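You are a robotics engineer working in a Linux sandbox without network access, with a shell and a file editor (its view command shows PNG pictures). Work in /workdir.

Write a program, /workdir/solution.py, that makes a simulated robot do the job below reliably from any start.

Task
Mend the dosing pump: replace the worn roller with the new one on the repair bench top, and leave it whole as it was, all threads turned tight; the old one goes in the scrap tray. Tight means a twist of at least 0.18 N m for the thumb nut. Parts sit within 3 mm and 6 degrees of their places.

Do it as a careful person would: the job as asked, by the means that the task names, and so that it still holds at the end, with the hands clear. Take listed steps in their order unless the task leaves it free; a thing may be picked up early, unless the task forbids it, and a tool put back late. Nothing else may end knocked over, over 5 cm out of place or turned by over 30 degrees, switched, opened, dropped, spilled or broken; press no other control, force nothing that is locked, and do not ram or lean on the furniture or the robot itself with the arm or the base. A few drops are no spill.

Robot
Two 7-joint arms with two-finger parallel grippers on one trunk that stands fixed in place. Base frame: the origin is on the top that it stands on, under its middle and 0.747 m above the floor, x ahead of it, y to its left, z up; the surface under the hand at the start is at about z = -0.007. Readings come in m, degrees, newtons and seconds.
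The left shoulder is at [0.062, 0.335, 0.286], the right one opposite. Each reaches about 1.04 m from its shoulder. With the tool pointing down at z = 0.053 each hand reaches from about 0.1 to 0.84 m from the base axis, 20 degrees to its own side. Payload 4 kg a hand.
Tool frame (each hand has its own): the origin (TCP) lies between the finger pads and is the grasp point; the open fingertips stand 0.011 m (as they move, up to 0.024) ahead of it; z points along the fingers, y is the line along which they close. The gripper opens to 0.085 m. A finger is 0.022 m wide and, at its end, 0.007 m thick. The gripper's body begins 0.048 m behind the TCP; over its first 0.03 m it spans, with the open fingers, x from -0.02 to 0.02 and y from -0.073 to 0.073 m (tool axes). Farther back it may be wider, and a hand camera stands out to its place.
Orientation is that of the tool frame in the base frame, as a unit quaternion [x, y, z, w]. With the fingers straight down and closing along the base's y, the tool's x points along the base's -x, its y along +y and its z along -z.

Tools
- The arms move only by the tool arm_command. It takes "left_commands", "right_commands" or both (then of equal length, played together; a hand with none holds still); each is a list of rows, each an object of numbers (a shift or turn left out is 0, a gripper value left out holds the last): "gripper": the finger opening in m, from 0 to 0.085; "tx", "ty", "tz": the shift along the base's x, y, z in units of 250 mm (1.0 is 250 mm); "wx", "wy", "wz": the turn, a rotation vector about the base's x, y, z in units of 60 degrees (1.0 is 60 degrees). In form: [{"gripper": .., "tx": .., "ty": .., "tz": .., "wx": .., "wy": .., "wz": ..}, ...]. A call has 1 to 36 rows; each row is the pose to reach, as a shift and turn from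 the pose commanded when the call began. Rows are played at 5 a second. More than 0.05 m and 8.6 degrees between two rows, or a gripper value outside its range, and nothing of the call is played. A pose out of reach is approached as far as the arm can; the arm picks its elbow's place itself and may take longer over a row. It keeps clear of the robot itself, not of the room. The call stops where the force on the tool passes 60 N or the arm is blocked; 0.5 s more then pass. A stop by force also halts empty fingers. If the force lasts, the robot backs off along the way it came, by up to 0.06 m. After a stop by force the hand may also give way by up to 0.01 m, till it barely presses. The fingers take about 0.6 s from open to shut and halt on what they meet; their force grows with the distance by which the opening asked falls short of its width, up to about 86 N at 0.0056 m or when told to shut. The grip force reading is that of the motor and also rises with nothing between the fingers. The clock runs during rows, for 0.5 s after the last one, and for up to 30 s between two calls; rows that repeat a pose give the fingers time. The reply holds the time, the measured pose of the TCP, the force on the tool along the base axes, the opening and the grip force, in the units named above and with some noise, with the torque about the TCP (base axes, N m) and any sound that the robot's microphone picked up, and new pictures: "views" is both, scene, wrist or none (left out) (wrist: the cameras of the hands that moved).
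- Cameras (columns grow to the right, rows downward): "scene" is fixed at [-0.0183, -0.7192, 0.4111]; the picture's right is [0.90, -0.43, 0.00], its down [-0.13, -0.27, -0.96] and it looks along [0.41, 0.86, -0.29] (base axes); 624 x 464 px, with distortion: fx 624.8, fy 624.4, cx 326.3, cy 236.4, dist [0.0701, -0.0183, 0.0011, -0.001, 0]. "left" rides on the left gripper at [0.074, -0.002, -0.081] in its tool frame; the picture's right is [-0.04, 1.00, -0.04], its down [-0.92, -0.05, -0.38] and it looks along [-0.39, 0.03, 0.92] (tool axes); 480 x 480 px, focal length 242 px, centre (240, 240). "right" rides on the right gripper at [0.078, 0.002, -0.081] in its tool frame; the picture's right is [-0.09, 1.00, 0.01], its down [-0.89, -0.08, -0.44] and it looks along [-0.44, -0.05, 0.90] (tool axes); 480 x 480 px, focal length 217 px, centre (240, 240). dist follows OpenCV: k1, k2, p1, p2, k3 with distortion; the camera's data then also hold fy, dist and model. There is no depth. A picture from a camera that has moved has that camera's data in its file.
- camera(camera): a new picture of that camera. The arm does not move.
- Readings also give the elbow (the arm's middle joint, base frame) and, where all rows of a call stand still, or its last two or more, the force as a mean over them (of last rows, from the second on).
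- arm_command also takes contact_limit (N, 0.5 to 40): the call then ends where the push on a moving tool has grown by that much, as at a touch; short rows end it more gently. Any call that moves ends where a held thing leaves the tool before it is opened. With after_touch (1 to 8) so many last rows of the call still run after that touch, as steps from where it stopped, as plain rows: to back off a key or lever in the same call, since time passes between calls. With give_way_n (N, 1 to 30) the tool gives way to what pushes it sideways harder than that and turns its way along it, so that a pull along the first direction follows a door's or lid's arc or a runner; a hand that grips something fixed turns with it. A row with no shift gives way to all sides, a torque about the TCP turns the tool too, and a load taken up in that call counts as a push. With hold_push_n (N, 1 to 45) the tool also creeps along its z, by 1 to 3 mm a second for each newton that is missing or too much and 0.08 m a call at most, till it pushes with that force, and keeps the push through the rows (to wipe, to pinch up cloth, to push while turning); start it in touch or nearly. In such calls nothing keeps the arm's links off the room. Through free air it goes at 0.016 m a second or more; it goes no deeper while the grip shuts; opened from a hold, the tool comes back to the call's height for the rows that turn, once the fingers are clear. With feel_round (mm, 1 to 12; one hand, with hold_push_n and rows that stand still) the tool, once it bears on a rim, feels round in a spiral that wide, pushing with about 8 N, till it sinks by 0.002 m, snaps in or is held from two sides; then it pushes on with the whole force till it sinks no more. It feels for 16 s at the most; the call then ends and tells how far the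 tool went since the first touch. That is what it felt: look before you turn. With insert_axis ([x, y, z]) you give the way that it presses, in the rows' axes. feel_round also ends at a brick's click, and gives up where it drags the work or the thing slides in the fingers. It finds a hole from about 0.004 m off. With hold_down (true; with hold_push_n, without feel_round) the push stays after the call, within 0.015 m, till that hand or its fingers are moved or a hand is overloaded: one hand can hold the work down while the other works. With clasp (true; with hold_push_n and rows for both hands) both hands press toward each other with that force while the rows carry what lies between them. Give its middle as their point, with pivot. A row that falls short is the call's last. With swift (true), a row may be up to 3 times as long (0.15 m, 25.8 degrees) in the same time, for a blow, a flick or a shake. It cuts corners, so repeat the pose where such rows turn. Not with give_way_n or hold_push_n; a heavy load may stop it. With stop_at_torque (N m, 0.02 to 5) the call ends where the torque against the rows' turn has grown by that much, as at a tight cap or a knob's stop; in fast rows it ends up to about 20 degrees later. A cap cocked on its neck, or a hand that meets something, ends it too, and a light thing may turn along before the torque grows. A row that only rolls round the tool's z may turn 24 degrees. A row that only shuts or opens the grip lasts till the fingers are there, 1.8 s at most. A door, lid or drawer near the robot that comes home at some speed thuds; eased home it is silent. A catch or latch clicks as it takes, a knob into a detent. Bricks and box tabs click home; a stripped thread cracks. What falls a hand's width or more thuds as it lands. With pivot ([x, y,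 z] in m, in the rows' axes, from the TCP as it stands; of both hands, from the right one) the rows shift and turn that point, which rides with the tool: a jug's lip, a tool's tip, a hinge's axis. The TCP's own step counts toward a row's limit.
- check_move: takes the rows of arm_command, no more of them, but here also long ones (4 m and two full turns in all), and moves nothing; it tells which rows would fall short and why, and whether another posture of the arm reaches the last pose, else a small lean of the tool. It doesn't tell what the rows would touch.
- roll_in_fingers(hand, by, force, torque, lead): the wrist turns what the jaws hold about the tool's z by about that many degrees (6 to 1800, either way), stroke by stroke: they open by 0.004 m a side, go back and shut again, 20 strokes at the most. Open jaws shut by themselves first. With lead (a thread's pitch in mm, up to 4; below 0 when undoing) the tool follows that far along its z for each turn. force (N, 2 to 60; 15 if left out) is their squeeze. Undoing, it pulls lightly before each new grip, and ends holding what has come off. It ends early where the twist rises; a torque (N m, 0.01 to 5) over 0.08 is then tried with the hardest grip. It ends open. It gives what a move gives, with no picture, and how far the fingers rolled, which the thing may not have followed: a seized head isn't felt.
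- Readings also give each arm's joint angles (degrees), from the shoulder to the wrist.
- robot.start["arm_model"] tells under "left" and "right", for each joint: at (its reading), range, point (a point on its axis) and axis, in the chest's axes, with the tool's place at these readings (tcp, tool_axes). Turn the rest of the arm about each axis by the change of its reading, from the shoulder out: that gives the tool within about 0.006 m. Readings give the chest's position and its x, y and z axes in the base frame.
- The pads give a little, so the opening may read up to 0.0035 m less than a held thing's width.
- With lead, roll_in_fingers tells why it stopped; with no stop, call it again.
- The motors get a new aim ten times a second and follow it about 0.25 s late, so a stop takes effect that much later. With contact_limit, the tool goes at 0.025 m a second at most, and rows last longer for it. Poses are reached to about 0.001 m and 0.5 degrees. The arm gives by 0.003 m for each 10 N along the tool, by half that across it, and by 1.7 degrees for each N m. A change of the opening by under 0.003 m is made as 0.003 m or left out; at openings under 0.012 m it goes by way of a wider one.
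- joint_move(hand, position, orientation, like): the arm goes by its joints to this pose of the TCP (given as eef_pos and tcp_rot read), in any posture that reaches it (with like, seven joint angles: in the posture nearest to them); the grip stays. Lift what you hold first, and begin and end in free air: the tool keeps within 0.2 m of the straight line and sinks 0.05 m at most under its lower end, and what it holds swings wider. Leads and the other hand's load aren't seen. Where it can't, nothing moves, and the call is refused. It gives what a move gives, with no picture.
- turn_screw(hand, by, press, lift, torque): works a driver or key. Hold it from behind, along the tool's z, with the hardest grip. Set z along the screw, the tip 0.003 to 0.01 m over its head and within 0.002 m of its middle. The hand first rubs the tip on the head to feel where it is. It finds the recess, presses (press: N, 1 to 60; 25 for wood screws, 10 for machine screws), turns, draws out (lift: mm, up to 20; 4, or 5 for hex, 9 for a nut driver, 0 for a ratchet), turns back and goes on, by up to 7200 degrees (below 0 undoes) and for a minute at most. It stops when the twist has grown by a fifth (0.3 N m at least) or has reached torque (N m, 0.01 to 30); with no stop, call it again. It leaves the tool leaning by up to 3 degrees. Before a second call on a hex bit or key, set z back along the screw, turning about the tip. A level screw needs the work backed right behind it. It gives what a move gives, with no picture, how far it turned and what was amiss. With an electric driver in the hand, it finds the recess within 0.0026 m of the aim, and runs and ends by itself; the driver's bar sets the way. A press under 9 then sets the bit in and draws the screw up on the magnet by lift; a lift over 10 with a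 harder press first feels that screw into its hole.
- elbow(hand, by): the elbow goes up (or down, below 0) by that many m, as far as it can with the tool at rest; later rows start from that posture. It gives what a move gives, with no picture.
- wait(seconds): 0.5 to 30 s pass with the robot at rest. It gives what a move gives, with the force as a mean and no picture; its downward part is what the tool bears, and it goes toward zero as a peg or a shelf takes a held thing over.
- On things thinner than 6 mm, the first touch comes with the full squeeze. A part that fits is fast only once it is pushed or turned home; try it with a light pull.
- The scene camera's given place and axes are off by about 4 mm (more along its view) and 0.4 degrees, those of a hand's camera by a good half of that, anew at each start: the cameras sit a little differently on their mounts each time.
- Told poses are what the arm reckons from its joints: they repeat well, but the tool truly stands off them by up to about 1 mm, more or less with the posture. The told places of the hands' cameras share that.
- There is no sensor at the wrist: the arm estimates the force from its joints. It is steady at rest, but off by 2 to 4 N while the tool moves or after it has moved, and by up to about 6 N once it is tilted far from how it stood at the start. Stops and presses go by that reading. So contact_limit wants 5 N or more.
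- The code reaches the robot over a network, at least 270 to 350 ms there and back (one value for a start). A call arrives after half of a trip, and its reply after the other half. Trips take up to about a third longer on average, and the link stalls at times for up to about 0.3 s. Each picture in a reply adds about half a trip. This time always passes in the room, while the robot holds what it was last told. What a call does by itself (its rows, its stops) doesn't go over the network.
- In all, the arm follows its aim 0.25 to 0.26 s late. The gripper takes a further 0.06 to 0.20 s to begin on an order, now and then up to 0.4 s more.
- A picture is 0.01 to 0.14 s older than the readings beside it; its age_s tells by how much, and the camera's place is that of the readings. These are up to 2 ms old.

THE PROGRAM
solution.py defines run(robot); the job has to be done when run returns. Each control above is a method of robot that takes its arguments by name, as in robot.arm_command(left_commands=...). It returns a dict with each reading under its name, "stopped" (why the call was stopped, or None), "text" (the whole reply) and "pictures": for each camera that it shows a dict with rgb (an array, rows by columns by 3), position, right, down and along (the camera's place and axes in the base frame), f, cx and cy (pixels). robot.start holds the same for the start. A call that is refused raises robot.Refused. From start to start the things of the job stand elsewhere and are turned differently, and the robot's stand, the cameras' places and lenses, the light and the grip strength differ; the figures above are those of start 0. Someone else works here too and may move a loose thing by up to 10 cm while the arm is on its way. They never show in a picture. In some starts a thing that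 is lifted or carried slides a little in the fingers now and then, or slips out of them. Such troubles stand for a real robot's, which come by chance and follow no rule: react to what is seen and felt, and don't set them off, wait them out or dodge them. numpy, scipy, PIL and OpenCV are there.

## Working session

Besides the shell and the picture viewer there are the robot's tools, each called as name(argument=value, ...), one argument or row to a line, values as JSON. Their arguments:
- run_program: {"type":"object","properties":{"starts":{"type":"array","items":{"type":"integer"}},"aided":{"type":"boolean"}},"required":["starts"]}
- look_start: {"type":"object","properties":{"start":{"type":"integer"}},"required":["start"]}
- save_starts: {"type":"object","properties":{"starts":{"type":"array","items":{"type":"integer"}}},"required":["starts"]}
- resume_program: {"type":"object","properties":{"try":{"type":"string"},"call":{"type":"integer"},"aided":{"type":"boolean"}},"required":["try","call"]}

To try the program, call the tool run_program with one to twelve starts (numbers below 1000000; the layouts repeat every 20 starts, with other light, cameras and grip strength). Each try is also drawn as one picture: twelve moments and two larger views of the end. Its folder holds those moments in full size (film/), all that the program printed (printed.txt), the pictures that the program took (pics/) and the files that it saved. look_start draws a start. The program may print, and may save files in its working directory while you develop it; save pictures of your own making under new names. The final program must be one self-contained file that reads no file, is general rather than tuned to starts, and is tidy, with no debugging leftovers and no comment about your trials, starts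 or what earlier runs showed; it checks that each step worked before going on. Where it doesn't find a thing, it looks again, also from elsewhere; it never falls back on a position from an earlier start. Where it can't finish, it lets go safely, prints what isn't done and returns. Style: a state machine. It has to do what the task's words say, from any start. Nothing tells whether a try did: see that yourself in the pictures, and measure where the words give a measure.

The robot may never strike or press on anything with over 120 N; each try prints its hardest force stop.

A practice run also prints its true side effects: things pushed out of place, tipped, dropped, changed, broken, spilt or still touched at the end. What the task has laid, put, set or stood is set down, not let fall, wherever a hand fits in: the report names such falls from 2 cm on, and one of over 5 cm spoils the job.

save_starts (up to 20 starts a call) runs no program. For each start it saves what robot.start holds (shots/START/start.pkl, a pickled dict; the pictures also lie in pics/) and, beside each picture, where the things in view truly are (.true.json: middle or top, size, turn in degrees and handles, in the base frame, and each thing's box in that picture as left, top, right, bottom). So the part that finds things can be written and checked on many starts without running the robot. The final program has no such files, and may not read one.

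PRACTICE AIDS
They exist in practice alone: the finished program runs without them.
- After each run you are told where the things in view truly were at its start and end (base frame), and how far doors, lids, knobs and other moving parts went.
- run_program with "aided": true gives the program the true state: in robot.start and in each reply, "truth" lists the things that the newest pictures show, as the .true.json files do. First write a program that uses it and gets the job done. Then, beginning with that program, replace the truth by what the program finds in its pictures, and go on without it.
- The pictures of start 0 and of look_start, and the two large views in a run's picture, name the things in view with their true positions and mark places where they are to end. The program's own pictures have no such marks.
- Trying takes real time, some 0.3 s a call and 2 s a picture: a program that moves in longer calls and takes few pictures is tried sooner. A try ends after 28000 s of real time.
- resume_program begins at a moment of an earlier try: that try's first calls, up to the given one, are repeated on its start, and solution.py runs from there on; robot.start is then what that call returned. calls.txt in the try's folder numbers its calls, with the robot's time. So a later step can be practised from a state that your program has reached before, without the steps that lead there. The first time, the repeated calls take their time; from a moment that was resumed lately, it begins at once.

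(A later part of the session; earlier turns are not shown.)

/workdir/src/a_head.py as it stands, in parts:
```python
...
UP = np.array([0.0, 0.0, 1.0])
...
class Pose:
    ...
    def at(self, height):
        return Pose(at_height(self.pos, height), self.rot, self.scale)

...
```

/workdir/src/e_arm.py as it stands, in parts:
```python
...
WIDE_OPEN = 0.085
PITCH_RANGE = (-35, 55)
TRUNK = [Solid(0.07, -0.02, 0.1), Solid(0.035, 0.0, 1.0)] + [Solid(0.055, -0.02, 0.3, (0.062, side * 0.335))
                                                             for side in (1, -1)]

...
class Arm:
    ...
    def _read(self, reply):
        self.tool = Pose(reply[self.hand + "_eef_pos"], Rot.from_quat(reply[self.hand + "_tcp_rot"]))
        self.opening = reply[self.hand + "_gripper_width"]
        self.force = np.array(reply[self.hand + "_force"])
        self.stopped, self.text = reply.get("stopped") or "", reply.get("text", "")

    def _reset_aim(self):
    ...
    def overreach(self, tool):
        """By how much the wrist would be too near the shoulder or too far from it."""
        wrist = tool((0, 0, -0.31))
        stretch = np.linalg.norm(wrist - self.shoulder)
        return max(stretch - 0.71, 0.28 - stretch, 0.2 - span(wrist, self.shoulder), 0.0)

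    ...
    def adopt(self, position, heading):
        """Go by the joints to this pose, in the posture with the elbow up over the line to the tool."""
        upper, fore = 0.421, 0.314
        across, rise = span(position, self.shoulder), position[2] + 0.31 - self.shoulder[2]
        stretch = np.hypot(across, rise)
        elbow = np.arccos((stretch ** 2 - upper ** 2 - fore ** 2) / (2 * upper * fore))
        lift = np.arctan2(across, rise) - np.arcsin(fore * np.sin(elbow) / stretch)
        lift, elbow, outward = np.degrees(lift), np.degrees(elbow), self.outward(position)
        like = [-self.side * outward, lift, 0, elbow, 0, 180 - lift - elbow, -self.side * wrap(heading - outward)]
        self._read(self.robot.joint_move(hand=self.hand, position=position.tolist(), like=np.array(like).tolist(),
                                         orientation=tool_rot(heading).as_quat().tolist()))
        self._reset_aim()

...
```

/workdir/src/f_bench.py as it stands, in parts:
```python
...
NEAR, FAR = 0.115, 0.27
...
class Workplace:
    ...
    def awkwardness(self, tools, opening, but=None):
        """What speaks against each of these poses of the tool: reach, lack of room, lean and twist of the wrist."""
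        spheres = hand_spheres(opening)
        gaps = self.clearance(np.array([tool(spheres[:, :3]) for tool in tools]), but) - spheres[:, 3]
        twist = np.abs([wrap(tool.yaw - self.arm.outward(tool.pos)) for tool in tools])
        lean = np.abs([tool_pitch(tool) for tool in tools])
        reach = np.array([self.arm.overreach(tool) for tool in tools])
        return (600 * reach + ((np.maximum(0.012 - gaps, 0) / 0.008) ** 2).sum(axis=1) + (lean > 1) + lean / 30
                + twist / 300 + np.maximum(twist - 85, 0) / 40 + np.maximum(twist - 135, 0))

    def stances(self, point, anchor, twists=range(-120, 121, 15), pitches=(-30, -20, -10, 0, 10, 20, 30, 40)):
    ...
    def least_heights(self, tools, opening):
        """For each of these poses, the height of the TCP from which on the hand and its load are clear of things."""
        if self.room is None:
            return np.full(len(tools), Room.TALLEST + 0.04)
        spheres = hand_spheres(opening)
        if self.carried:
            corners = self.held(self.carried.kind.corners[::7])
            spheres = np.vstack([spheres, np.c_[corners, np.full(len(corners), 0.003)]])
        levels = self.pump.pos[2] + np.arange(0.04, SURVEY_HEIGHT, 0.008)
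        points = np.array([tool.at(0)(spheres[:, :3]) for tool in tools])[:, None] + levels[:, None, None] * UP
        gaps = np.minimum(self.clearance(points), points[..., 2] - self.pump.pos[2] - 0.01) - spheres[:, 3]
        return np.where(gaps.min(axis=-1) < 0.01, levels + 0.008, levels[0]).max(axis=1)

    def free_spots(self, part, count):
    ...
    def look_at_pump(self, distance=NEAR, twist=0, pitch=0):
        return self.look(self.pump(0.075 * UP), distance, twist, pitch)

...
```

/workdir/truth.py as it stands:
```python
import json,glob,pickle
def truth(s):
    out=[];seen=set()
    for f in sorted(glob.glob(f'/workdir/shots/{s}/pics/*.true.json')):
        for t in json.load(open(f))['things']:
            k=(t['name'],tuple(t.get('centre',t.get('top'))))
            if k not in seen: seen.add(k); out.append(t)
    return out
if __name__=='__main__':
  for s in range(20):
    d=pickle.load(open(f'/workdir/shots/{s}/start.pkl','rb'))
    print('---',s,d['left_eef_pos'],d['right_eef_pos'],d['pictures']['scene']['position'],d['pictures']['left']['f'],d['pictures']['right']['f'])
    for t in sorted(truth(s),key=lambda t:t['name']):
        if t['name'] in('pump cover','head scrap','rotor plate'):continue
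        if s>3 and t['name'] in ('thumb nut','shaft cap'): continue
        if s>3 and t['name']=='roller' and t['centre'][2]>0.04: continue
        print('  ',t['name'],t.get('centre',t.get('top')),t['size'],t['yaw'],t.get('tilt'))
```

```bash
cd /workdir && cat src/g_job.py
```

```text
# ----------------------------------------------------------------------------------------------------------------------
# The job
# ----------------------------------------------------------------------------------------------------------------------

SWING = 84
TIGHT = 0.33
SEAT_TOLERANCE = 0.003
TRIES_PER_STEP = 8


class State(Enum):
    SURVEY = auto()
    MEASURE = auto()
    NEXT_STEP = auto()
    GRIP_ON_PUMP = auto()
    UNSCREW = auto()
    DRAW_OFF = auto()
    PICK_UP = auto()
    SET_DOWN = auto()
    SCRAP = auto()
    FIT = auto()
    SCREW_ON = auto()
    INSPECT = auto()
    WITHDRAW = auto()
    END = auto()


class Job(Workplace):
    """The state machine. Each state has a method of its name, which returns the next state or raises a Setback."""

    def __init__(self, robot):
        super().__init__()
        self.robot = robot
        self.arms = [Arm(robot, "left"), Arm(robot, "right")]
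        taken_off = self.nuts + [self.cover, self.cap, self.plate]
        self.steps = ([(part, Place.BENCH) for part in taken_off] + [(self.worn, Place.TRAY)]
                      + [(part, Place.PUMP) for part in [self.new] + taken_off[::-1]])
        self.part = self.goal = None
        self.tries = self.inspections = 0

    def run(self):
        state = State.SURVEY
        while state is not State.END:
            try:
                state = getattr(self, state.name.lower())()
            except (Setback, self.robot.Refused) as trouble:
                print("%s: %s" % (state.name, trouble))
                state = self.recover(state)
        undone = ["the %s is not %s" % (part.kind.name, goal.value) for part, goal in self.steps]
        print("Not done: " + "; ".join(undone) if undone else "The pump is mended and the worn roller is scrapped.")

    def recover(self, state):
        """The state to go on with after a setback in this one."""
        self.tries += 1
        if state is State.WITHDRAW:
            return State.END
        if self.carried and not self.holds():
            self.carried.pose, self.carried = self.arm.tool * self.held, None
        if self.tries > TRIES_PER_STEP:
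            return State.WITHDRAW
        if state in (State.SURVEY, State.MEASURE):
            return State.SURVEY
        return State.SET_DOWN if self.carried else State.NEXT_STEP

    # Gripping

    @property
    def width(self):
        return self.part.kind.width * self.pump.scale

    def holds(self):
        return abs(self.arm.opening - self.width) < 0.003

    def squeeze(self):
        self.arm.grip(0.0 if self.part.kind is CAP else self.width - 0.006)
        if not self.holds():
            self.let_go()
            raise Setback("the fingers did not get the %s" % self.part.kind.name)

    def let_go(self):
        self.carried = None
        self.arm.grip(min(max(self.arm.opening, self.width) + 0.012, WIDE_OPEN))
        self.arm.move(line(self.arm.aim, self.arm.aim.raised(0.025), 0.01))

    def straddle(self, tool):
        """Bring the open fingers down round the part."""
        self.travel(tool.raised(0.025), self.width + 0.014)
        if self.arm.feel(tool.pos[2], limit=8) and self.arm.tool.pos[2] > tool.pos[2] + 0.002:
            raise Setback("the fingers met something beside the %s" % self.part.kind.name)

    def pump_heading(self, point, yaw):
        """The heading for a grip on the pump. Only along the rotor's rim is there room beside a roller."""
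        outward = self.arm.outward(point)
        if self.part.kind in (ROLLER, WORN):
            return outward + wrap(bearing(point - self.pump.pos) - outward, 180)
        if yaw is None:
            return outward
        return yaw if abs(wrap(yaw - outward)) < 110 else outward + wrap(yaw - outward, 120)

    def grip_pose(self, slack=0.0, twist=0.0):
        """The tool's pose for holding the part on the pump, so far over its seat."""
        point = self.pump(self.part.seat + (self.part.kind.hold + slack) * UP)
        return tool_at(point, (0, 0, fingertip(self.width)), self.pump_heading(point, None) + twist)

    def turn_nut(self, slack, strokes):
        """Spin the nut up its thread with a light grip, or down it for strokes below 0. Returns its new slack."""
        way = np.sign(strokes)
        twists = way * np.linspace(-SWING, SWING, 8)
        poses, openings = [], []
        for _ in range(abs(strokes)):
            after = np.clip(slack + way * THREAD_LEAD * 2 * SWING / 360, 0, THREAD_LENGTH)
            turning = after if way > 0 else after - 0.0008
            poses += [self.grip_pose(slack, twists[0])] + [self.grip_pose(turning, twist) for twist in twists[1:]]
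            poses += poses[-1:] * 2 + [self.grip_pose(after, twist) for twist in (*twists[-2::-1], twists[0])]
            openings += [self.width - 0.003] * 9 + [self.width + 0.008] * 9
            slack = after
        if not self.arm.play(poses, openings):
            raise Setback("turning the thumb nut was stopped: " + self.arm.stopped)
        return slack

    def carry_on(self, pose):
        """Note that the part, at this pose, is in the hand."""
        self.carried, self.held = self.part, self.arm.aim.inverse() * pose
        self.part.place, self.part.pose = Place.ASTRAY, pose

    def delivery(self):
        """The state that takes the part in the hand toward its goal."""
        if not self.holds():
            raise Setback("the %s slipped out of the fingers" % self.part.kind.name)
        if self.goal is Place.TRAY:
            return State.SCRAP
        return State.FIT if self.goal is Place.PUMP and self.held.tilt > 178 else State.SET_DOWN

    # States

    def survey(self):
        """Look over the bench from both sides, find the pump, and choose the arm that has more room to work in."""
        self.room, self.overview = None, []
        for arm in self.arms:
            arm.move(line(arm.aim, arm.aim.at(max(arm.aim.pos[2], SURVEY_HEIGHT))))
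        ahead = WORK_AREA[0] - 0.03 + 0.1 * np.sin(2 * self.tries)
        for arm in sorted(self.arms, key=lambda arm: arm.side * arm.tool.pos[1]):
            arm.adopt(np.array([ahead, 0.3 * arm.side, SURVEY_HEIGHT]), 90 * arm.side)
        for arm in self.arms:
            poses = line(arm.aim, Pose((ahead, 0.25 * arm.side, SURVEY_HEIGHT), tool_rot(90 * arm.side, -10)))
            arm.move(poses, [WIDE_OPEN] * len(poses))
            self.overview.append(arm.view())
        foot = spot_pump(self.overview, WORK_AREA, 0.4, 0.01)
        room = Room(self.overview, foot)

        def merit(arm):
            own_side = span(room.cells, (0.8 * foot[0], (foot[1] + 2 * arm.shoulder[1]) / 3)) < 0.2
            return (room.bare[own_side] > 0).mean() - 1.5 * abs(span(foot, arm.shoulder) - 0.33)

        idle, self.arm = sorted(self.arms, key=merit)
        idle.move(line(idle.aim, Pose((0.2, 0.65 * idle.side, 0.4), tool_rot(150 * idle.side))))
        self.pump = Pose(foot)
        return State.MEASURE

    def measure(self):
        """Measure the pump by sight and touch, find the scrap tray, and map the bench."""
        arm = self.arm
        far = [self.look_at_pump(FAR, twist * arm.side, 10) for twist in (115, 40, -40, -115)]
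        self.spot_pump(far, 0.1)
        self.measure_pump(far)
        self.overview += far
        self.tray = spot_tray(self.overview, at_height(WORK_AREA, self.pump.pos[2]), 0.6)
        if self.tray is None:
            raise Setback("the scrap tray is not to be seen")
        self.room = Room([view for view in self.overview if view.mount is arm.mount], self.pump.pos, self.tray)
        near = [self.look_at_pump(NEAR, twist * arm.side, pitch) for twist, pitch in ((-85, 0), (-30, 20), (85, 0), (0, 0))]
        self.measure_pump(far + near)
        top = self.pump(PUMP_HEIGHT * UP)
        tool = tool_at(top, (0, 0, fingertip(0)), arm.outward(top))
        self.travel(tool.raised(0.015), 0.0)
        over = arm.touch(tool.pos[2] + 0.004, beyond=0.018)
        arm.move(line(arm.aim, tool.raised(0.03)))
        if over is None:
            raise Setback("the top of the pump was not felt where it was seen")
        self.measure_pump(far + near, top[2] + 0.004 + over)
        self.tries = 0
        return State.NEXT_STEP

    def next_step(self):
        if self.steps and self.steps[0][0].place is self.steps[0][1]:
            self.steps.pop(0)
            self.tries = 0
        if not self.steps:
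            return State.INSPECT
        self.part, self.goal = self.steps[0]
        return State.GRIP_ON_PUMP if self.part.mounted else State.PICK_UP

    def grip_on_pump(self):
        part = self.part
        if part is self.worn:
            self.see_tray()
        view = self.see_pump()
        if part is self.worn:
            tops = np.array(PINS)[:, None] + ring(0.007, 12) + 0.09 * UP
            wear = np.median(mean_seen([view], WORN.shade, self.pump(tops)), axis=1)
            if wear.max() - np.median(wear) < 12:
                raise Setback("no roller looks worn")
            self.worn.seat = self.new.seat = at_height(PINS[np.argmax(wear)], self.worn.seat[2])
        if part.kind is NUT:
            self.straddle(self.grip_pose(part.slack, -SWING))
            return State.UNSCREW
        self.straddle(self.grip_pose())
        self.squeeze()
        return State.DRAW_OFF

    def unscrew(self):
        """Ease the nut loose, then spin it until it follows a light pull."""
        arm, nut = self.arm, self.part
        start = arm.aim
        self.squeeze()
        nut.place = Place.STUD
        arm.play([start.turned(angle) for angle in range(3, 16, 3)])
        for strokes in (16, 2, 2, 2, 4):
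            arm.grip(self.width + 0.008)
            arm.move(line(arm.aim, self.grip_pose(nut.slack, -SWING)))
            nut.slack = self.turn_nut(nut.slack, strokes)
            self.squeeze()
            height = arm.tool.pos[2]
            arm.play([arm.aim.raised(0.004)])
            if arm.tool.pos[2] > height + 0.0025:
                nut.slack += 0.004 / self.pump.scale
                return State.DRAW_OFF
            arm.play([arm.aim.raised(-0.004)])
        self.let_go()
        raise Setback("the thumb nut does not come off")

    def draw_off(self):
        """Draw the gripped part straight up off its pin. Only the cap takes a pull."""
        arm, part = self.arm, self.part
        start = arm.aim
        self.carry_on(part.seated(self.pump))
        clear = start.pos[2] + part.kind.entry * self.pump.scale + 0.01
        caught = arm.feel(start.pos[2] + 0.008, 0.002, 40 if part is self.cap else 15)
        caught = caught or arm.feel(clear, 0.003, 40 if part is self.cap else 15)
        if self.holds() and (caught or arm.force[2] < -12):
            arm.play(line(arm.aim, start, 0.003))
            part.place = Place.STUD if part.kind is NUT else Place.PUMP
            part.slack = min(part.slack, THREAD_LENGTH)
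            self.let_go()
            raise Setback("the %s does not come off" % part.kind.name)
        part.slack = 0.0
        return self.delivery()

    def pick_up(self):
        """Find the part and take it off the bench, if it has fallen over in such a way that it can be stood up."""
        arm, part, kind = self.arm, self.part, self.part.kind
        self.find(part)
        pose = part.pose
        point, anchor = pose(kind.hold * UP), (0, 0, fingertip(self.width))
        if 45 < pose.tilt < 135:
            twists = wrap(bearing(pose.axis) - arm.outward(point) + np.array([0, 180]))
            tools = self.stances(point, anchor, twists, range(PITCH_RANGE[0], PITCH_RANGE[1] + 1, 5))
        else:
            tools = self.stances(point, anchor, pitches=(PITCH_RANGE[0], -20, -10, 0, 10, 20, 30, 40))
        floor = pose(kind.corners)[:, 2].min() + 0.0015
        tools = [tool.raised(max(floor + 0.011 * abs(tool.axes[2, 0]) - point[2], 0)) for tool in tools]
        left_over = np.array([self.righting(tool.inverse() * pose)[1] for tool in tools])
        tool = tools[np.argmin(self.awkwardness(tools, self.width + 0.014, part) + left_over / 5)]
        try:
            self.straddle(tool)
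            self.squeeze()
        except Setback:
            part.place = Place.ASTRAY
            raise
        self.carry_on(pose)
        arm.move(line(arm.aim, arm.aim.raised(0.02), 0.008))
        return self.delivery()

    @staticmethod
    def righting(held):
        """The tool's pitch that brings a part held like this nearest to upright, and the tilt that is left."""
        wanted = np.degrees(np.arctan2(held.axis[0], -held.axis[2]))
        pitch = min((np.clip(wanted, *PITCH_RANGE), *PITCH_RANGE), key=lambda pitch: abs(wrap(wanted - pitch)))
        return pitch, abs(wrap(wanted - pitch))

    def lowering(self, place, pitches, twists=range(-90, 91, 15)):
        """The tool's poses in which the part in the hand just rests on the ground at this place."""
        kind = self.part.kind
        tools = self.stances(place, self.held(kind.middle), twists, pitches)
        return [tool.raised(place[2] - (tool * self.held)(kind.corners)[:, 2].min()) for tool in tools]

    def lay(self, tools):
        """Set the part down by touch, with the tool in the best of these poses, and let go of it."""
        tool = tools[np.argmin(self.awkwardness(tools, self.width + 0.012))]
        self.travel(tool.raised(0.015))
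        self.delivery()
        over = self.arm.touch(tool.pos[2], beyond=0.012)
        if over is None or over > 0.008:
            self.room.avoid(tool.pos)
            raise Setback("the %s found no ground where it was to be set down" % self.part.kind.name)
        self.part.pose = tool * self.held
        self.let_go()

    def set_down(self):
        """Stand the part on a free spot of the bench, or lay it there where one turn of the wrist can't right it."""
        part = self.part
        pitch, tilt = self.righting(self.held)
        if 15 < tilt < part.kind.lying_tilt:
            pitch -= np.sign(pitch) * (part.kind.lying_tilt - tilt)
        spots = self.free_spots(part, 1 if abs(pitch) < 5 else 20)
        self.lay([tool for spot in spots for tool in self.lowering(spot, [pitch])])
        part.place = Place.BENCH if tilt <= 15 else Place.ASTRAY
        if self.goal is Place.BENCH or tilt > 15:
            self.examine(part, self.ground(part.pose(part.kind.middle)))
        if part.place is not Place.BENCH:
            raise Setback("the %s does not stand where it was set down" % part.kind.name)
        return State.NEXT_STEP

    def scrap(self):
        self.lay(self.lowering(self.tray + TRAY_FLOOR * UP, range(-20, 41, 5)))
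        view = self.see_tray()
        found = self.candidates(self.worn, [view], self.tray, 0.1)
        if not len(found) or span(found[0], self.tray) > 0.055:
            raise Setback("the worn roller is not seen in the scrap tray")
        self.worn.place = Place.TRAY
        return State.NEXT_STEP

    def fit(self):
        """Lower the part onto its pin, feeling for the way in, and let go only when it is down on its seat."""
        arm, part, kind = self.arm, self.part, self.part.kind
        part.slack = THREAD_LENGTH if kind is NUT else 0.0
        seat = part.seated(self.pump)
        yaw = arm.aim.yaw + seat.yaw - (arm.aim * self.held).yaw if kind.lobes else None
        home = tool_at(seat.pos, self.held.pos, self.pump_heading(seat.pos, yaw))
        above = home.raised(kind.entry * seat.scale + 0.005)
        self.travel(above)
        self.delivery()
        seated = not arm.feel(above.pos[2]) and self.work_in(home) and (kind is not CAP or self.press_home(home))
        if not seated or not self.holds():
            arm.feel(above.pos[2] + 0.01, limit=30)
            raise Setback("the %s does not go onto its seat" % kind.name)
        self.let_go()
        part.place, part.pose = Place.STUD if kind is NUT else Place.PUMP, seat
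        if not self.looks_seated(part, self.see_pump()):
            part.place = Place.ASTRAY
            raise Setback("the %s is not seen on its seat" % kind.name)
        return State.SCREW_ON if kind is NUT else State.NEXT_STEP

    def work_in(self, home):
        """Lower the part, and wherever it catches try the next remedy. Tells whether it came to rest at its seat."""
        arm = self.arm

        def wiggle():
            pressed = arm.aim.raised(-0.0015)
            arm.play([Pose(pressed.pos + offset, pressed.rot) for offset in (*ring(0.0006, 5), *ring(0.0011, 8), 0)])

        def twist():
            pressed, most = arm.aim.raised(-0.0015), 0.2 / span(self.part.kind.lobes[0].a, (0, 0))
            arm.play([pressed.turned(most * np.sin(phase)) for phase in np.linspace(0, 2 * np.pi, 36)],
                     stop_at_torque=0.25)

        def feel_round():
            arm.play([arm.aim] * 5, hold_push_n=10, feel_round=3)

        for remedy in [wiggle, feel_round] + [twist] * bool(self.part.kind.lobes) + [None]:
            touched = arm.feel(home.pos[2] - 0.007, 0.0015)
            if arm.tool.pos[2] < home.pos[2] + SEAT_TOLERANCE or not remedy or not self.holds():
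                return touched and arm.tool.pos[2] < home.pos[2] + SEAT_TOLERANCE
            remedy()

    def press_home(self, home):
        """Press the cap on, through the give of the arm, until it snaps."""
        snapped = False
        for depth in (0.006, 0.011, 0.016):
            if not snapped:
                self.arm.play(line(self.arm.aim, self.arm.aim.at(home.pos[2] - depth), 0.002))
                snapped = "snap" in self.arm.text
        self.arm.play(line(self.arm.aim, self.arm.aim.at(self.arm.tool.pos[2]), 0.006))
        return snapped

    def looks_seated(self, part, view):
        seat = part.seated(self.pump)
        pose, support = fit_part([view], part.kind, seat.scale, seat.pos, seat.yaw)
        return part is self.cover or support > 0.45 and span(pose.pos, seat.pos) < SEAT_TOLERANCE

    def screw_on(self):
        """Spin the nut down its stud, then roll it in the fingers until the twist tells that it is tight."""
        arm, nut = self.arm, self.part
        self.straddle(self.grip_pose(nut.slack, SWING))
        nut.slack = self.turn_nut(nut.slack, -12)
        for _ in range(5):
            arm.move(line(arm.aim, self.grip_pose(nut.slack, SWING)))
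            arm.roll(by=900, lead=1000 * THREAD_LEAD, torque=TIGHT)
            if "rose to the torque" in arm.stopped:
                nut.place, nut.slack = Place.PUMP, 0.0
                break
        self.let_go()
        self.see_pump()
        if nut.place is not Place.PUMP:
            raise Setback("the thumb nut does not come tight")
        return State.NEXT_STEP

    def inspect(self):
        """Check from all round that every nut is down on the cover."""
        views = [self.look_at_pump(NEAR, twist, pitch) for twist, pitch in ((-85, 20), (0, 20), (85, 20))]
        self.measure_pump(views, self.pump(PUMP_HEIGHT * UP)[2])
        for nut in self.nuts:
            if nut.slack > SEAT_TOLERANCE:
                nut.place = Place.STUD
                self.steps.append((nut, Place.PUMP))
        self.inspections += 1
        return State.NEXT_STEP if self.steps and self.inspections < 3 else State.WITHDRAW

    def withdraw(self):
        """Set down what the hand still holds, and take it clear of the work."""
        if self.carried:
            self.lay(self.lowering(self.free_spots(self.part, 1)[0], [tool_pitch(self.arm.aim)]))
        if self.room:
            rest = at_height(self.arm.shoulder + 0.4 * unit(self.arm.outward(self.pump.pos)), SURVEY_HEIGHT)
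            self.travel(Pose(rest, tool_rot(self.arm.outward(rest))), WIDE_OPEN)
        return State.END


def run(robot):
    Job(robot).run()
```

```bash
cd /workdir && cat dev/spy.py build.py dev/tw_short.py dev/dv.py; cat runs/012_start36/log.txt | cut -c1-200
```

```text
# ---- development wrapper ----
import builtins, time, pickle, traceback, re as _re
_T0=time.time()
def log(*a):
    with open('log.txt','a') as f: builtins.print(*a,file=f)
def print(*a): log('!!',*a); builtins.print(*[str(x)[:150] for x in a])
def mm(v): return '['+' '.join('%.1f'%(x*1000) for x in np.ravel(v))+']'
class Spy:
    def __init__(s,robot): s.r=robot;s.start=robot.start;s.Refused=robot.Refused;s.n=0;s.truth=robot.start.get('truth',[]);s.hook=None
    def __getattr__(s,name):
        def call(**k):
            s.n+=1;o=getattr(s.r,name)(**k);s.truth=o.get('truth',s.truth)
            h=k.get('hand') or k.get('camera') or ('left' if 'left_commands' in k else 'right')
            if name=='camera': log(' ',s.n,'PIC',h);return o
            t=Pose(o[h+'_eef_pos'],Rot.from_quat(o[h+'_tcp_rot']))
            who='<'.join(f.name for f in traceback.extract_stack()[-2:-6:-1] if f.name not in('play','move','run','wrapped','<listcomp>'))
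            ex=[l[:90] for l in o['text'].split('\n') if not l.startswith(('left_','right_','chest','time','left joints','right joints','stops so far','stopped'))]
            log(' ',s.n,who,len(k.get(h+'_commands',[])),'t%.0f'%o['time_s'],mm(t.pos),'h%.1f p%.0f w%.1f g%.0f'%(t.yaw,tool_pitch(t),o[h+'_gripper_width']*1e3,o[h+'_gripper_force']),'F[%.0f %.0f %.0f]'%tuple(o[h+'_force']),'T%.2f'%o[h+'_torque'][2],_re.sub(r'stopped in row (\d+) \(\w+ hand\): the force on the tool changed by as much.*',r'TOUCH\1',o['stopped'] or '')[:110],*ex)
            return o
        return call
TN={'thumb nut':'thumb nut','cover':'pump cover','shaft cap':'shaft cap','rotor plate':'rotor plate','roller':'roller','worn roller':'worn roller'}
def instrument(job,spy):
    def true(name,pos):
        c=[t for t in spy.truth if t['name']==name and 'centre' in t]
        if not c: return ''
        t=min(c,key=lambda t:np.linalg.norm(np.array(t['centre'])-pos));return '| true %s y%s t%s z%s'%(mm(t['centre'][:2]),t['yaw'],t['tilt'],t['foot_top_z'])
    def after(name,f):
        g=getattr(job,name)
        def wrapped(*a,**k):
            r=g(*a,**k);f(r,*a);return r
        setattr(job,name,wrapped)
    pump=lambda *a:log(' = pump',mm(job.pump.pos),'y%.2f s%.4f'%(wrap(job.pump.yaw+90),job.pump.scale),mm([n.slack for n in job.nuts]),mm(job.arm.mount[:3]),true('pump body',job.pump.pos))
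    after('measure_pump',pump);after('see_pump',pump)
    after('examine',lambda r,p,*a:log(' = part',p.kind.name,r,p.place.name,*((mm(p.pose.pos),'y%.1f t%.0f ax%.0f'%(wrap(p.pose.yaw+90),p.pose.tilt,bearing(p.pose.axis)),true(TN[p.kind.name],p.pose.pos)) if p.pose else ())))
    after('looks_seated',lambda r,p,*a:log(' = seated',p.kind.name,r,mm(p.seated(job.pump).pos),true(TN[p.kind.name],p.seated(job.pump).pos)))
    for st in State:
        if st is State.END: continue
        def make(st,g):
            def wrapped():
                log('#',st.name,job.part.kind.name if job.part else '','call',spy.n,'real %.0f'%(time.time()-_T0))
                if st is State.NEXT_STEP: save(job,spy)
                return g()
            return wrapped
        setattr(job,st.name.lower(),make(st,getattr(job,st.name.lower())))
def _p(p): return None if p is None else (p.pos.tolist(),p.rot.as_quat().tolist(),float(p.scale))
def _u(p): return None if p is None else Pose(p[0],Rot.from_quat(p[1]),p[2])
def save(job,spy):
    d=dict(n=spy.n,hand=job.arm.hand,mount=job.arm.mount.tolist(),aim=_p(job.arm.aim),pump=_p(job.pump),tray=job.tray.tolist(),z=float(job.room.cells[0,0,2]),bare=(job.room.bare*500).astype(np.uint8).tobytes(),h=(job.room.air==0).sum(-1).astype(np.uint8).tobytes(),
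        parts=[(None if p.seat is None else p.seat.tolist(),p.place.name,_p(p.pose),float(p.slack)) for p in job.parts],steps=[(job.parts.index(p),g.name) for p,g in job.steps])
    with open('states.pkl','ab') as f: pickle.dump(d,f)
def restore(job,spy,d):
    spy.n=d['n'];job.arm=[a for a in job.arms if a.hand==d['hand']][0];job.arm.mount[:]=d['mount'];job.arm.aim=_u(d['aim']);job.arm.samples=8;job.pump=_u(d['pump']);job.tray=np.array(d['tray'])
    R=job.room=Room.__new__(Room);R.cells=grid(at_height(WORK_AREA,d['z']),0.65,R.STEP);sh=R.cells.shape[:2];R.bare=np.frombuffer(d['bare'],np.uint8).reshape(sh)/500
    R.air=ndimage.distance_transform_edt(np.arange(50)>=np.frombuffer(d['h'],np.uint8).reshape(sh)[...,None])*R.STEP
    for p,(seat,place,pose,slack) in zip(job.parts,d['parts']): p.seat=None if seat is None else np.array(seat);p.place=Place[place];p.pose=_u(pose);p.slack=slack
    job.steps=[(job.parts[i],Place[g]) for i,g in d['steps']];job.survey=lambda:State.NEXT_STEP
SAVED=None
def tweak(job,spy): pass
def run(robot):
    spy=Spy(robot);job=Job(spy);instrument(job,spy)
    if SAVED: restore(job,spy,pickle.loads(__import__('zlib').decompress(__import__('base64').b64decode(SAVED))))
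    tweak(job,spy)
    try: job.run()
    except Exception: log(traceback.format_exc());raise
"""build.py [final] [tweak.py] [run:call]"""
import sys,glob,pickle,zlib,base64
src=''.join(open(f).read() for f in sorted(glob.glob('/workdir/src/*.py')))
if 'final' not in sys.argv:
    src+=open('/workdir/dev/spy.py').read()
    for a in sys.argv[1:]:
        if a.endswith('.py'): src+=open(a).read()
        else:
            run,n=a.split(':');f=open(f'/workdir/runs/{run}/states.pkl','rb')
            while True:
                d=pickle.load(f)
                if d['n']==int(n):break
            src+='SAVED=%r\n'%base64.b64encode(zlib.compress(pickle.dumps(d))).decode()
open('/workdir/solution.py','w').write(src);compile(src,'s','exec');print(src.count('\n'),'lines')
def tweak(job,spy):
    job.steps=[(job.new,Place.BENCH)]
    def inspect():
        job.see_tray();log(' = tray',mm(job.tray));job.see_pump();return State.WITHDRAW
    job.inspect=inspect
import sys,glob,json,pickle,re,time
sys.path.insert(0,'/workdir')
exec(''.join(open(f).read() for f in sorted(glob.glob('/workdir/src/*.py'))))
from truth import truth
np.set_printoptions(precision=2,suppress=True,linewidth=200)
def startof(run): return int(re.search(r'start(\d+)',run).group(1))
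def loadpic(f):
    p=json.load(open(f[:-4]+'.json'));p['rgb']=cv2.imread(f)[:,:,::-1].copy();return p
def camtool(s,h):
    d=pickle.load(open(f'/workdir/shots/{s}/start.pkl','rb'));p=d['pictures'][h]
    return Pose(p['position'],Rot.from_matrix(np.c_[p['right'],p['down'],p['along']])).inverse()*Pose(d[h+'_eef_pos'],Rot.from_quat(d[h+'_tcp_rot']))
def loadview(f,mount=None,opening=0.085):
    p=loadpic(f);h=f.split('_')[-1][:-4]
    if h=='scene':return View(p)
    tool=Pose(p['position'],Rot.from_matrix(np.c_[p['right'],p['down'],p['along']]))*camtool(startof(f),h)
    v=View(p,mount,tool,opening);v.file=f;return v
def truepump(s):
    T=truth(s%20);b=[t for t in T if t['name']=='pump body'][0]
    P=np.array([t['centre'] for t in T if t['name']=='thumb nut']);c=P.mean(0)
    return Pose([c[0],c[1],b['foot_top_z'][0]],turn(b['yaw']-90),(b['size'][0]+b['size'][1])/0.337)
def draw(v,things,half=None,size=500,mask=False):
    pts=[v.project(t[0](contour(v,t[0],t[1],[u[:2] for u in things[:i]])[0])) for i,t in enumerate(things) if t[2]]
    pts=np.vstack(pts);c=(pts.min(0)+pts.max(0))/2 if len(pts) else np.array([240,240]);half=half or (np.ptp(pts,axis=0).max()/2+8 if len(pts) else 240)
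    S=size/2/half;M=np.array([[S,0,size/2-S*c[0]],[0,S,size/2-S*c[1]]])
    rgb=v.rgb.copy()
    if mask: rgb[...,0]+=70*(1-v.maps['open'])
    im=np.ascontiguousarray(cv2.warpAffine(rgb,M,(size,size),flags=cv2.INTER_CUBIC).clip(0,255).astype(np.uint8)[:,:,::-1])
    for u in pts@M[:,:2].T+M[:,2]: cv2.circle(im,(int(round(u[0])),int(round(u[1]))),1 if S>3 else 0,(0,255,255),-1)
    return im
def sheet(ims,cols,out='/workdir/pics/m.png'):
    ims=list(ims)+[np.zeros_like(ims[0])]*(-len(ims)%cols)
    cv2.imwrite(out,np.vstack([np.hstack(ims[i:i+cols]) for i in range(0,len(ims),cols)]))
def crop(v,p,r,size=380):
    p=np.array(p);c=v.project(p);half=r*v.focal[0]/np.linalg.norm(p-v.position);S=size/2/half;M=np.array([[S,0,size/2-S*c[0]],[0,S,size/2-S*c[1]]])
    return np.ascontiguousarray(cv2.warpAffine(v.rgb,M,(size,size),flags=cv2.INTER_CUBIC).clip(0,255).astype(np.uint8)[:,:,::-1])
def pic(run,n,mount=None,opening=0.085): return loadview(glob.glob(f'/workdir/runs/{run}/pics/{n:03d}_*.png')[0],mount,opening)
def things(s):
    T=[];seen=set();s%=20
    for k in (s,s+20,s+1000,s+50000):
        for t in truth(k):
            key=(t['name'],tuple(np.round(t.get('centre',t.get('top'))[:2],2)))
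            if key not in seen: seen.add(key);T.append(t)
    return T
# SURVEY  call 0 real 0
  1 survey 1 t1 [437.5 141.0 381.0] h-180.0 p-0 w85.2 g0 F[-0 2 -2] T-0.03 
  2 survey 2 t2 [474.0 -265.5 379.9] h179.9 p-0 w85.2 g0 F[1 1 -0] T-0.21 
  3 adopt<survey 0 t15 [420.0 299.7 379.6] h89.8 p0 w85.2 g0 F[-0 -0 -0] T0.02 
  4 adopt<survey 0 t28 [419.8 -299.8 380.0] h-89.8 p0 w85.2 g0 F[0 2 -1] T-0.16 
  5 survey 2 t30 [420.3 250.2 380.6] h90.1 p-10 w85.2 g0 F[-3 0 -1] T0.02 
  6 PIC left
  7 survey 2 t32 [419.9 -249.6 380.1] h-90.2 p-10 w85.2 g0 F[1 1 -0] T0.14 
  8 PIC right
  9 survey 11 t36 [200.2 650.1 400.0] h150.0 p-0 w85.2 g0 F[-1 1 0] T0.06 
# MEASURE  call 9 real 17
  10 travel<look 12 t40 [396.0 -9.8 332.5] h-81.0 p10 w85.2 g0 F[1 1 -0] T0.00 
  11 PIC right
  12 travel<look 13 t44 [319.5 -91.5 332.7] h-5.9 p10 w85.2 g0 F[0 1 -2] T0.04 
  13 PIC right
  14 travel<look 13 t48 [385.3 -188.2 333.2] h73.9 p10 w85.2 g0 F[1 -0 -1] T0.09 
  15 PIC right
  16 travel<look 13 t52 [488.0 -146.5 332.9] h149.2 p10 w85.2 g0 F[-0 1 0] T-0.15 
  17 PIC right
 = pump [415.5 -100.0 0.3] y6.46 s0.9588 [0.7 -0.7 -0.3] [-1.1 0.3 -0.7] | true [416.0 -101.0] y6.0 t0 z[-0.009, 0.104]
  18 travel<look 10 t56 [437.2 -139.2 187.8] h118.5 p-0 w85.2 g0 F[0 1 0] T-0.26 
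  19 PIC right
  20 travel<look 10 t60 [379.1 -173.2 165.1] h63.7 p20 w85.2 g0 F[0 -0 -0] T0.03 
  21 PIC right
  22 travel<look 18 t65 [387.4 -65.6 187.8] h-51.3 p0 w85.2 g0 F[2 0 0] T-0.03 
  23 PIC right
  24 travel<look 14 t70 [378.6 -124.7 187.3] h33.7 p-0 w85.2 g0 F[0 0 -0] T0.02 
  25 PIC right
 = pump [415.7 -100.0 -8.4] y6.28 s0.9710 [1.5 -0.5 -0.2] [-1.6 0.4 2.8] | true [416.0 -101.0] y6.0 t0 z[-0.009, 0.104]
  26 travel<measure 4 t73 [415.6 -99.9 154.0] h33.6 p-0 w0.0 g32 F[0 0 -1] T-0.06 
  27 feel<touch<measure 1 t74 [415.5 -99.5 149.1] h33.7 p-0 w0.0 g31 F[1 1 1] T0.05 
  28 feel<touch<measure 20 t78 [415.7 -100.2 137.5] h33.6 p-0 w0.0 g29 F[1 0 0] T0.05 TOUCH14
  29 measure 1 t79 [415.6 -100.6 169.3] h33.7 p0 w0.0 g31 F[1 0 -1] T-0.06 
 = pump [415.7 -99.9 -9.5] y6.20 s0.9677 [1.8 -0.2 0.0] [-1.5 -0.2 4.6] | true [416.0 -101.0] y6.0 t0 z[-0.009, 0.104]
# NEXT_STEP  call 29 real 46
# PICK_UP roller call 29 real 46
  30 travel<look 10 t82 [578.5 69.1 198.0] h85.7 p-0 w85.2 g0 F[-0 -0 0] T0.03 
  31 PIC right
  32 travel<look 7 t86 [537.0 34.8 134.4] h60.5 p20 w85.2 g0 F[-0 1 0] T0.02 
  33 PIC right
  34 travel<look 9 t89 [606.1 29.1 103.4] h110.4 p20 w85.2 g0 F[0 0 0] T-0.06 
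  35 PIC right
 = part roller True ASTRAY [577.0 108.9 -9.6] y90.0 t0 ax0 | true [577.0 109.0] y142.0 t0 z[-0.009, 0.016]
  36 travel<straddle 22 t95 [580.3 106.8 53.0] h-34.3 p-10 w33.2 g0 F[-1 0 0] T-0.03 
  37 feel<straddle<pick_up 2 t97 [580.6 106.6 27.9] h-34.4 p-10 w33.2 g0 F[0 0 0] T0.01 
  38 grip<squeeze<pick_up 1 t99 [580.6 106.6 28.1] h-34.3 p-10 w19.2 g23 F[0 0 -0] T0.00 
  39 pick_up 3 t101 [580.3 106.5 47.9] h-34.2 p-10 w19.2 g23 F[0 1 1] T-0.14 
# SET_DOWN roller call 39 real 59
  40 travel<lay 11 t104 [603.3 -27.7 54.4] h29.5 p-10 w19.2 g23 F[0 0 0] T-0.03 
  41 feel<touch<lay 2 t106 [603.0 -27.9 33.5] h29.5 p-10 w19.2 g23 F[1 1 1] T-0.01 
  42 feel<touch<lay 16 t109 [604.5 -27.3 27.9] h29.5 p-10 w19.2 g23 F[1 1 1] T-0.14 TOUCH11
  43 grip<let_go<lay 1 t110 [604.4 -27.4 27.8] h29.5 p-10 w31.2 g0 F[1 1 0] T-0.14 
  44 let_go<lay 3 t112 [603.7 -28.1 53.0] h29.5 p-10 w31.2 g0 F[0 0 -0] T-0.11 
  45 travel<look 5 t114 [560.5 -51.7 125.5] h29.4 p-0 w85.2 g0 F[-0 0 -1] T-0.14 
  46 PIC right
 = part roller True BENCH [600.2 -30.2 -9.6] y90.0 t0 ax0 | true [600.0 -29.0] y-154.0 t0 z[-0.009, 0.016]
# NEXT_STEP roller call 46 real 68
  47 travel<look 15 t119 [181.5 -137.9 160.9] h58.7 p0 w85.2 g0 F[0 1 -2] T-0.21 
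  48 PIC right
 = tray [203.1 -99.4 -9.5]
  49 travel<look 9 t122 [378.3 -124.8 177.7] h33.6 p0 w85.2 g0 F[1 0 1] T0.12 
  50 PIC right
 = pump [415.5 -99.9 -9.5] y6.16 s0.9677 [1.8 -0.2 0.0] [-1.5 -0.2 4.6] | true [416.0 -101.0] y6.0 t0 z[-0.009, 0.104]
# WITHDRAW roller call 50 real 72
  51 travel<withdraw 7 t125 [395.1 -113.8 380.7] h33.7 p0 w85.2 g0 F[-0 1 -0] T0.05 
!! The pump is mended and the worn roller is scrapped.
```

```bash
cd /workdir && ls runs/012_start24 runs/012_start24/pics runs/012_start24/film | head -80 && cat lsp.py mont.py
```

```text
runs/012_start24:
calls.txt
film
film.png
log.txt
pics
printed.txt
solution.py
states.pkl

runs/012_start24/film:
00_0s.png
01_35s.png
02_57s.png
03_70s.png
04_89s.png
05_108s.png
06_134s.png
07_163s.png
08_193s.png
09_221s.png
10_270s.png
11_323s.png

runs/012_start24/pics:
000_left.json
000_left.png
000_right.json
000_right.png
000_scene.json
000_scene.png
008_left.json
008_left.png
010_right.json
010_right.png
014_right.json
014_right.png
017_right.json
017_right.png
019_right.json
019_right.png
022_right.json
022_right.png
024_right.json
024_right.png
027_right.json
027_right.png
030_right.json
030_right.png
032_right.json
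032_right.png
041_right.json
041_right.png
044_right.json
044_right.png
047_right.json
047_right.png
056_right.json
056_right.png
058_right.json
058_right.png
061_right.json
061_right.png
063_right.json
063_right.png
066_right.json
066_right.png
068_right.json
068_right.png
077_right.json
077_right.png
079_right.json
079_right.png
081_right.json
081_right.png
084_right.json
084_right.png
088_right.json
088_right.png
090_right.json
import sys,glob,json,numpy as np
for f in sorted(glob.glob(sys.argv[1]+'/pics/*t.json')):
    p=json.load(open(f));print(f.split('/')[-1][:-5].replace('_right','').replace('_left',''),*(np.array(p['position'])*100).round().astype(int),end='; ')
import sys
from PIL import Image, ImageDraw
# usage: mont.py out cols size [crop=l,t,r,b] files...
out,cols,size=sys.argv[1],int(sys.argv[2]),int(sys.argv[3]);fs=sys.argv[4:];crop=None
if fs[0].startswith('crop='): crop=tuple(map(int,fs[0][5:].split(',')));fs=fs[1:]
ims=[]
for f in fs:
    m=Image.open(f).convert('RGB')
    if crop:m=m.crop(crop)
    m=m.resize((size,int(size*m.size[1]/m.size[0])),Image.BICUBIC if size>m.size[0] else Image.LANCZOS)
    ImageDraw.Draw(m).text((3,3),f.replace('runs/','').replace('pics/','')[-34:-4],fill=(255,255,0));ims.append(m)
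h=max(m.size[1] for m in ims)
M=Image.new('RGB',(cols*size,h*((len(ims)+cols-1)//cols)))
for i,m in enumerate(ims):M.paste(m,(i%cols*size,i//cols*h))
M.save(out)
```

```bash
cd /workdir && R=runs/012_start24; python3 mont.py pics/m.png 3 480 $R/pics/014_right.png $R/pics/022_right.png $R/pics/041_right.png $R/pics/047_right.png $R/film/04_89s.png $R/film/05_108s.png; head -20 $R/calls.txt | cut -c1-150
```

```text
1 0.9 s arm_command
2 1.9 s arm_command
3 14.7 s joint_move
4 27.9 s joint_move
5 29.1 s arm_command
6 29.4 s camera
7 30.9 s arm_command
8 31.2 s camera
9 35.3 s arm_command
10 38.6 s arm_command
11 38.9 s camera
12 42.5 s arm_command
13 42.8 s camera
14 46.4 s arm_command
15 46.8 s camera
16 50.1 s arm_command
17 50.5 s camera
18 54.2 s arm_command
19 54.5 s camera
20 57.1 s arm_command
```

View /workdir/pics/m.png

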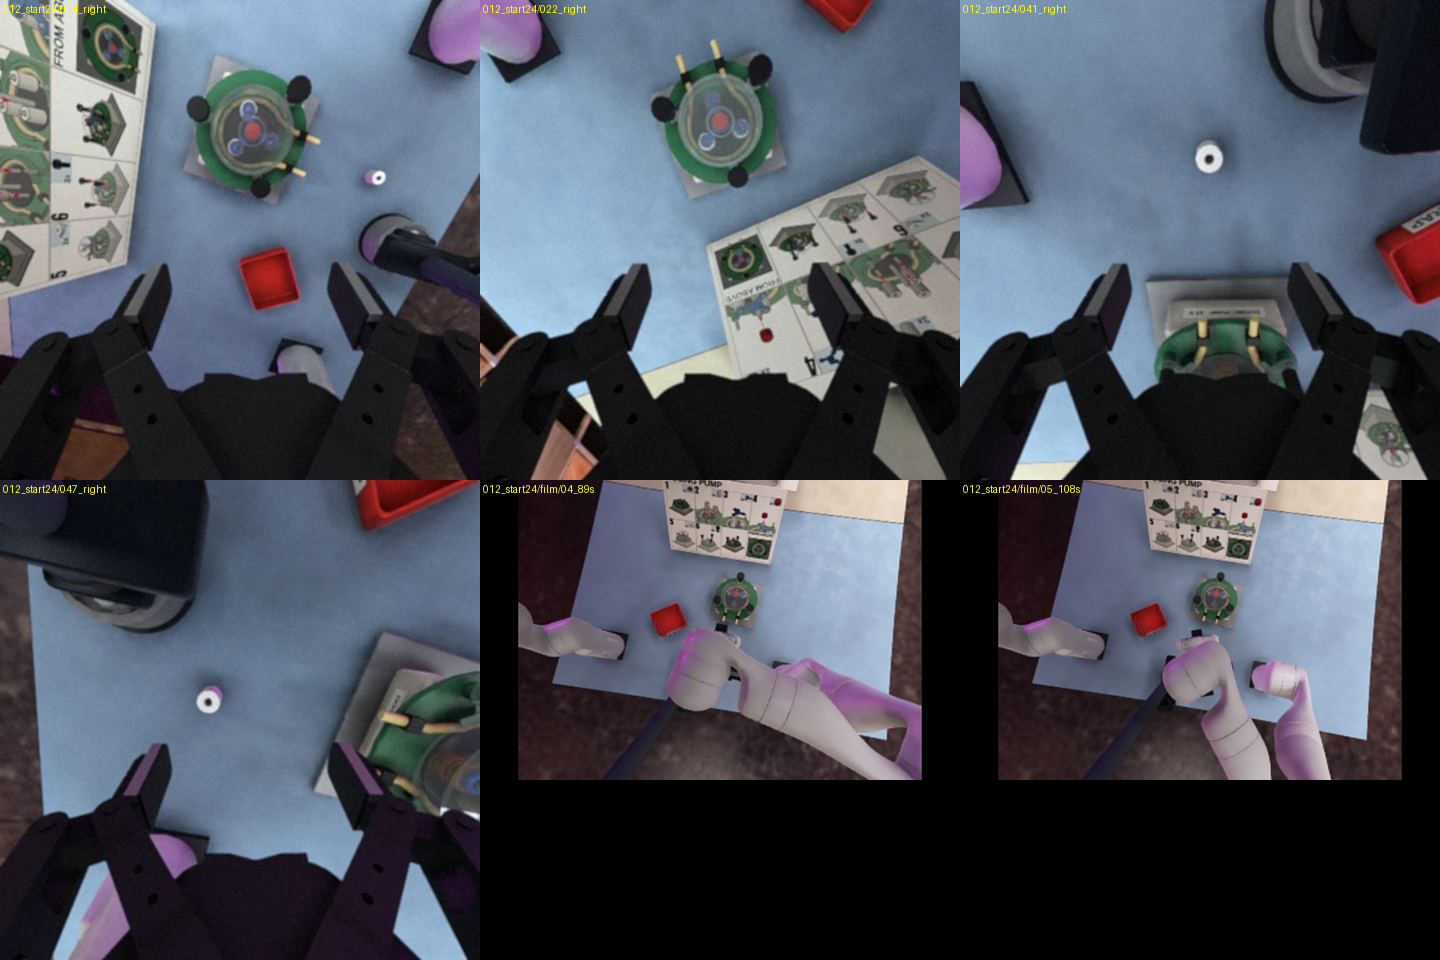

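```bash
cd /workdir && python3 - <<'E'
import re
def sub(f,a,b):
    s=open(f).read(); assert s.count(a)==1,(f,a,s.count(a)); open(f,'w').write(s.replace(a,b))
sub('src/e_arm.py','''        self.stopped, self.text = reply.get("stopped") or "", reply.get("text", "")
''','''        self.text = reply.get("text", "")
        self.stopped = reply.get("stopped") or ("out of reach" if "out of reach" in self.text else "")
''')
sub('src/e_arm.py','''PITCH_RANGE = (-35, 55)
''','''PITCH_RANGE = (-35, 55)
WRIST = (0.0, 0.0, -0.31)
''')
sub('src/e_arm.py','''        wrist = tool((0, 0, -0.31))
''','''        wrist = tool(WRIST)
''')
sub('src/e_arm.py','position[2] + 0.31 - self.shoulder[2]','position[2] - WRIST[2] - self.shoulder[2]')
sub('src/f_bench.py','''        return (600 * reach + ((np.maximum(0.012 - gaps, 0) / 0.008) ** 2).sum(axis=1) + (lean > 1) + lean / 30
                + twist / 300 + np.maximum(twist - 85, 0) / 40 + np.maximum(twist - 135, 0))
''','''        return ((reach / 0.004) ** 2 + ((np.maximum(0.012 - gaps, 0) / 0.008) ** 2).sum(axis=1) + (lean > 1) + lean / 30
                + twist / 300 + np.maximum(twist - 85, 0) / 40 + np.maximum(twist - 135, 0))
''')
sub('src/f_bench.py','''        return np.where(gaps.min(axis=-1) < 0.01, levels + 0.008, levels[0]).max(axis=1)
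''','''        wrists = np.array([tool.at(0)(WRIST) for tool in tools])[:, None] + levels[:, None] * UP
        folded = np.linalg.norm(wrists - self.arm.shoulder, axis=-1) < 0.255
        return np.where((gaps.min(axis=-1) < 0.01) | folded, levels + 0.008, levels[0]).max(axis=1)
''')
sub('src/g_job.py','''        near = [self.look_at_pump(NEAR, twist * arm.side, pitch) for twist, pitch in ((-85, 0), (-30, 20), (85, 0), (0, 0))]
''','''        near = [self.look_at_pump(NEAR, twist * arm.side, pitch)
                for twist, pitch in ((-85, 0), (-30, 20), (85, 0), (0, 0))]
''')
E
cat > dev/ed.py <<'E'
def sub(f,a,b):
    f='/workdir/src/'+f if not f.startswith(('/','dev/')) else f
    s=open(f).read(); assert s.count(a)==1,(f,a,s.count(a)); open(f,'w').write(s.replace(a,b))
E
python3 build.py
```

```text
1404 lines
```

run_program(
  starts=[40,41],
  aided=true,
)

```text
start 40: the program ran to its end; ended at 1151 s after 319 calls; force stops 0; side effects: none; picture: runs/013_start40/film.png
truly, at the start (base frame, m): roller middle [0.412, -0.19, 0.006], turned -104.0 degrees; roller middle [0.304, -0.146, 0.071], turned -84.0 degrees; roller middle [0.299, -0.102, 0.071], turned -84.0 degrees; rotor plate middle [0.282, -0.126, 0.092], turned -84.0 degrees; pump cover middle [0.3, -0.124, 0.093], turned -84.0 degrees; shaft cap middle [0.289, -0.126, 0.108], turned -84.0 degrees; thumb nut middle [0.351, -0.119, 0.092], turned -84.0 degrees; thumb nut middle [0.251, -0.075, 0.094], turned -58.0 degrees; thumb nut middle [0.263, -0.183, 0.092], turned -84.0 degrees; worn roller middle [0.263, -0.128, 0.071], turned -84.0 degrees; head scrap top [0.358, 0.172, -0.003], turned -97.0 degrees; leaflet middle [0.602, -0.06, 0.124], turned -88.0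 degrees; pump body middle [0.287, -0.126, 0.052], turned -84.0 degrees; scrap tray middle [0.358, 0.172, 0.008], turned -97.0 degrees
truly, at the end (base frame, m): roller middle [0.259, -0.133, 0.071], turned -117.0 degrees; roller middle [0.3, -0.148, 0.071], turned -82.0 degrees; roller middle [0.294, -0.105, 0.071], turned -82.0 degrees; rotor plate middle [0.279, -0.13, 0.092], turned -82.0 degrees; pump cover middle [0.296, -0.127, 0.093], turned -82.0 degrees; shaft cap middle [0.284, -0.129, 0.108], turned -82.0 degrees; thumb nut middle [0.347, -0.119, 0.092], turned -31.0 degrees; thumb nut middle [0.245, -0.079, 0.092], turned -5.0 degrees; thumb nut middle [0.261, -0.187, 0.092], turned -37.0 degrees; worn roller middle [0.361, 0.177, 0.01], turned -30.0 degrees; head scrap top [0.359, 0.172, -0.003], turned -97.0 degrees; pump body middle [0.283, -0.129, 0.052], turned -82.0 degrees; leaflet middle [0.602, -0.06, 0.124], turned -88.0 degrees; scrap tray middle [0.359, 0.172, 0.008], turned -97.0 degrees
The pump is mended and the worn roller is scrapped.

start 41: the program ran to its end; ended at 1200 s after 356 calls; force stops 0; side effects: none; picture: runs/013_start41/film.png
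truly, at the start (base frame, m): roller middle [0.299, 0.117, 0.005], turned -136.0 degrees; roller middle [0.531, -0.024, 0.069], turned -169.0 degrees; roller middle [0.574, -0.015, 0.069], turned -169.0 degrees; rotor plate middle [0.549, -0.001, 0.089], turned -169.0 degrees; pump cover middle [0.552, -0.019, 0.091], turned -169.0 degrees; shaft cap middle [0.55, -0.007, 0.105], turned -169.0 degrees; thumb nut middle [0.562, -0.068, 0.09], turned -169.0 degrees; thumb nut middle [0.597, 0.033, 0.09], turned -169.0 degrees; thumb nut middle [0.492, 0.013, 0.09], turned -169.0 degrees; worn roller middle [0.546, 0.018, 0.069], turned -169.0 degrees; head scrap top [0.734, 0.018, -0.004], turned -171.0 degrees; leaflet middle [0.455, -0.305, 0.117], turned 178.0 degrees; pump body middle [0.55, -0.006, 0.05], turned -169.0 degrees; scrap tray middle [0.734, 0.018, 0.007], turned -171.0 degrees
truly, at the end (base frame, m): roller middle [0.545, 0.018, 0.069], turned -172.0 degrees; roller middle [0.53, -0.023, 0.069], turned -169.0 degrees; roller middle [0.573, -0.015, 0.069], turned -169.0 degrees; rotor plate middle [0.548, -0.001, 0.089], turned -169.0 degrees; pump cover middle [0.552, -0.018, 0.091], turned -169.0 degrees; shaft cap middle [0.549, -0.007, 0.105], turned -169.0 degrees; thumb nut middle [0.561, -0.067, 0.09], turned 69.0 degrees; thumb nut middle [0.596, 0.034, 0.09], turned 89.0 degrees; thumb nut middle [0.491, 0.014, 0.09], turned 80.0 degrees; worn roller middle [0.736, 0.018, 0.009], turned -115.0 degrees; head scrap top [0.735, 0.018, -0.004], turned -171.0 degrees; pump body middle [0.549, -0.005, 0.05], turned -169.0 degrees; leaflet middle [0.495, -0.639, 0.117], turned 15.0 degrees
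FIT: the shaft cap does not go onto its seat
FIT: the shaft cap does not go onto its seat
The pump is mended and the worn roller is scrapped.
```

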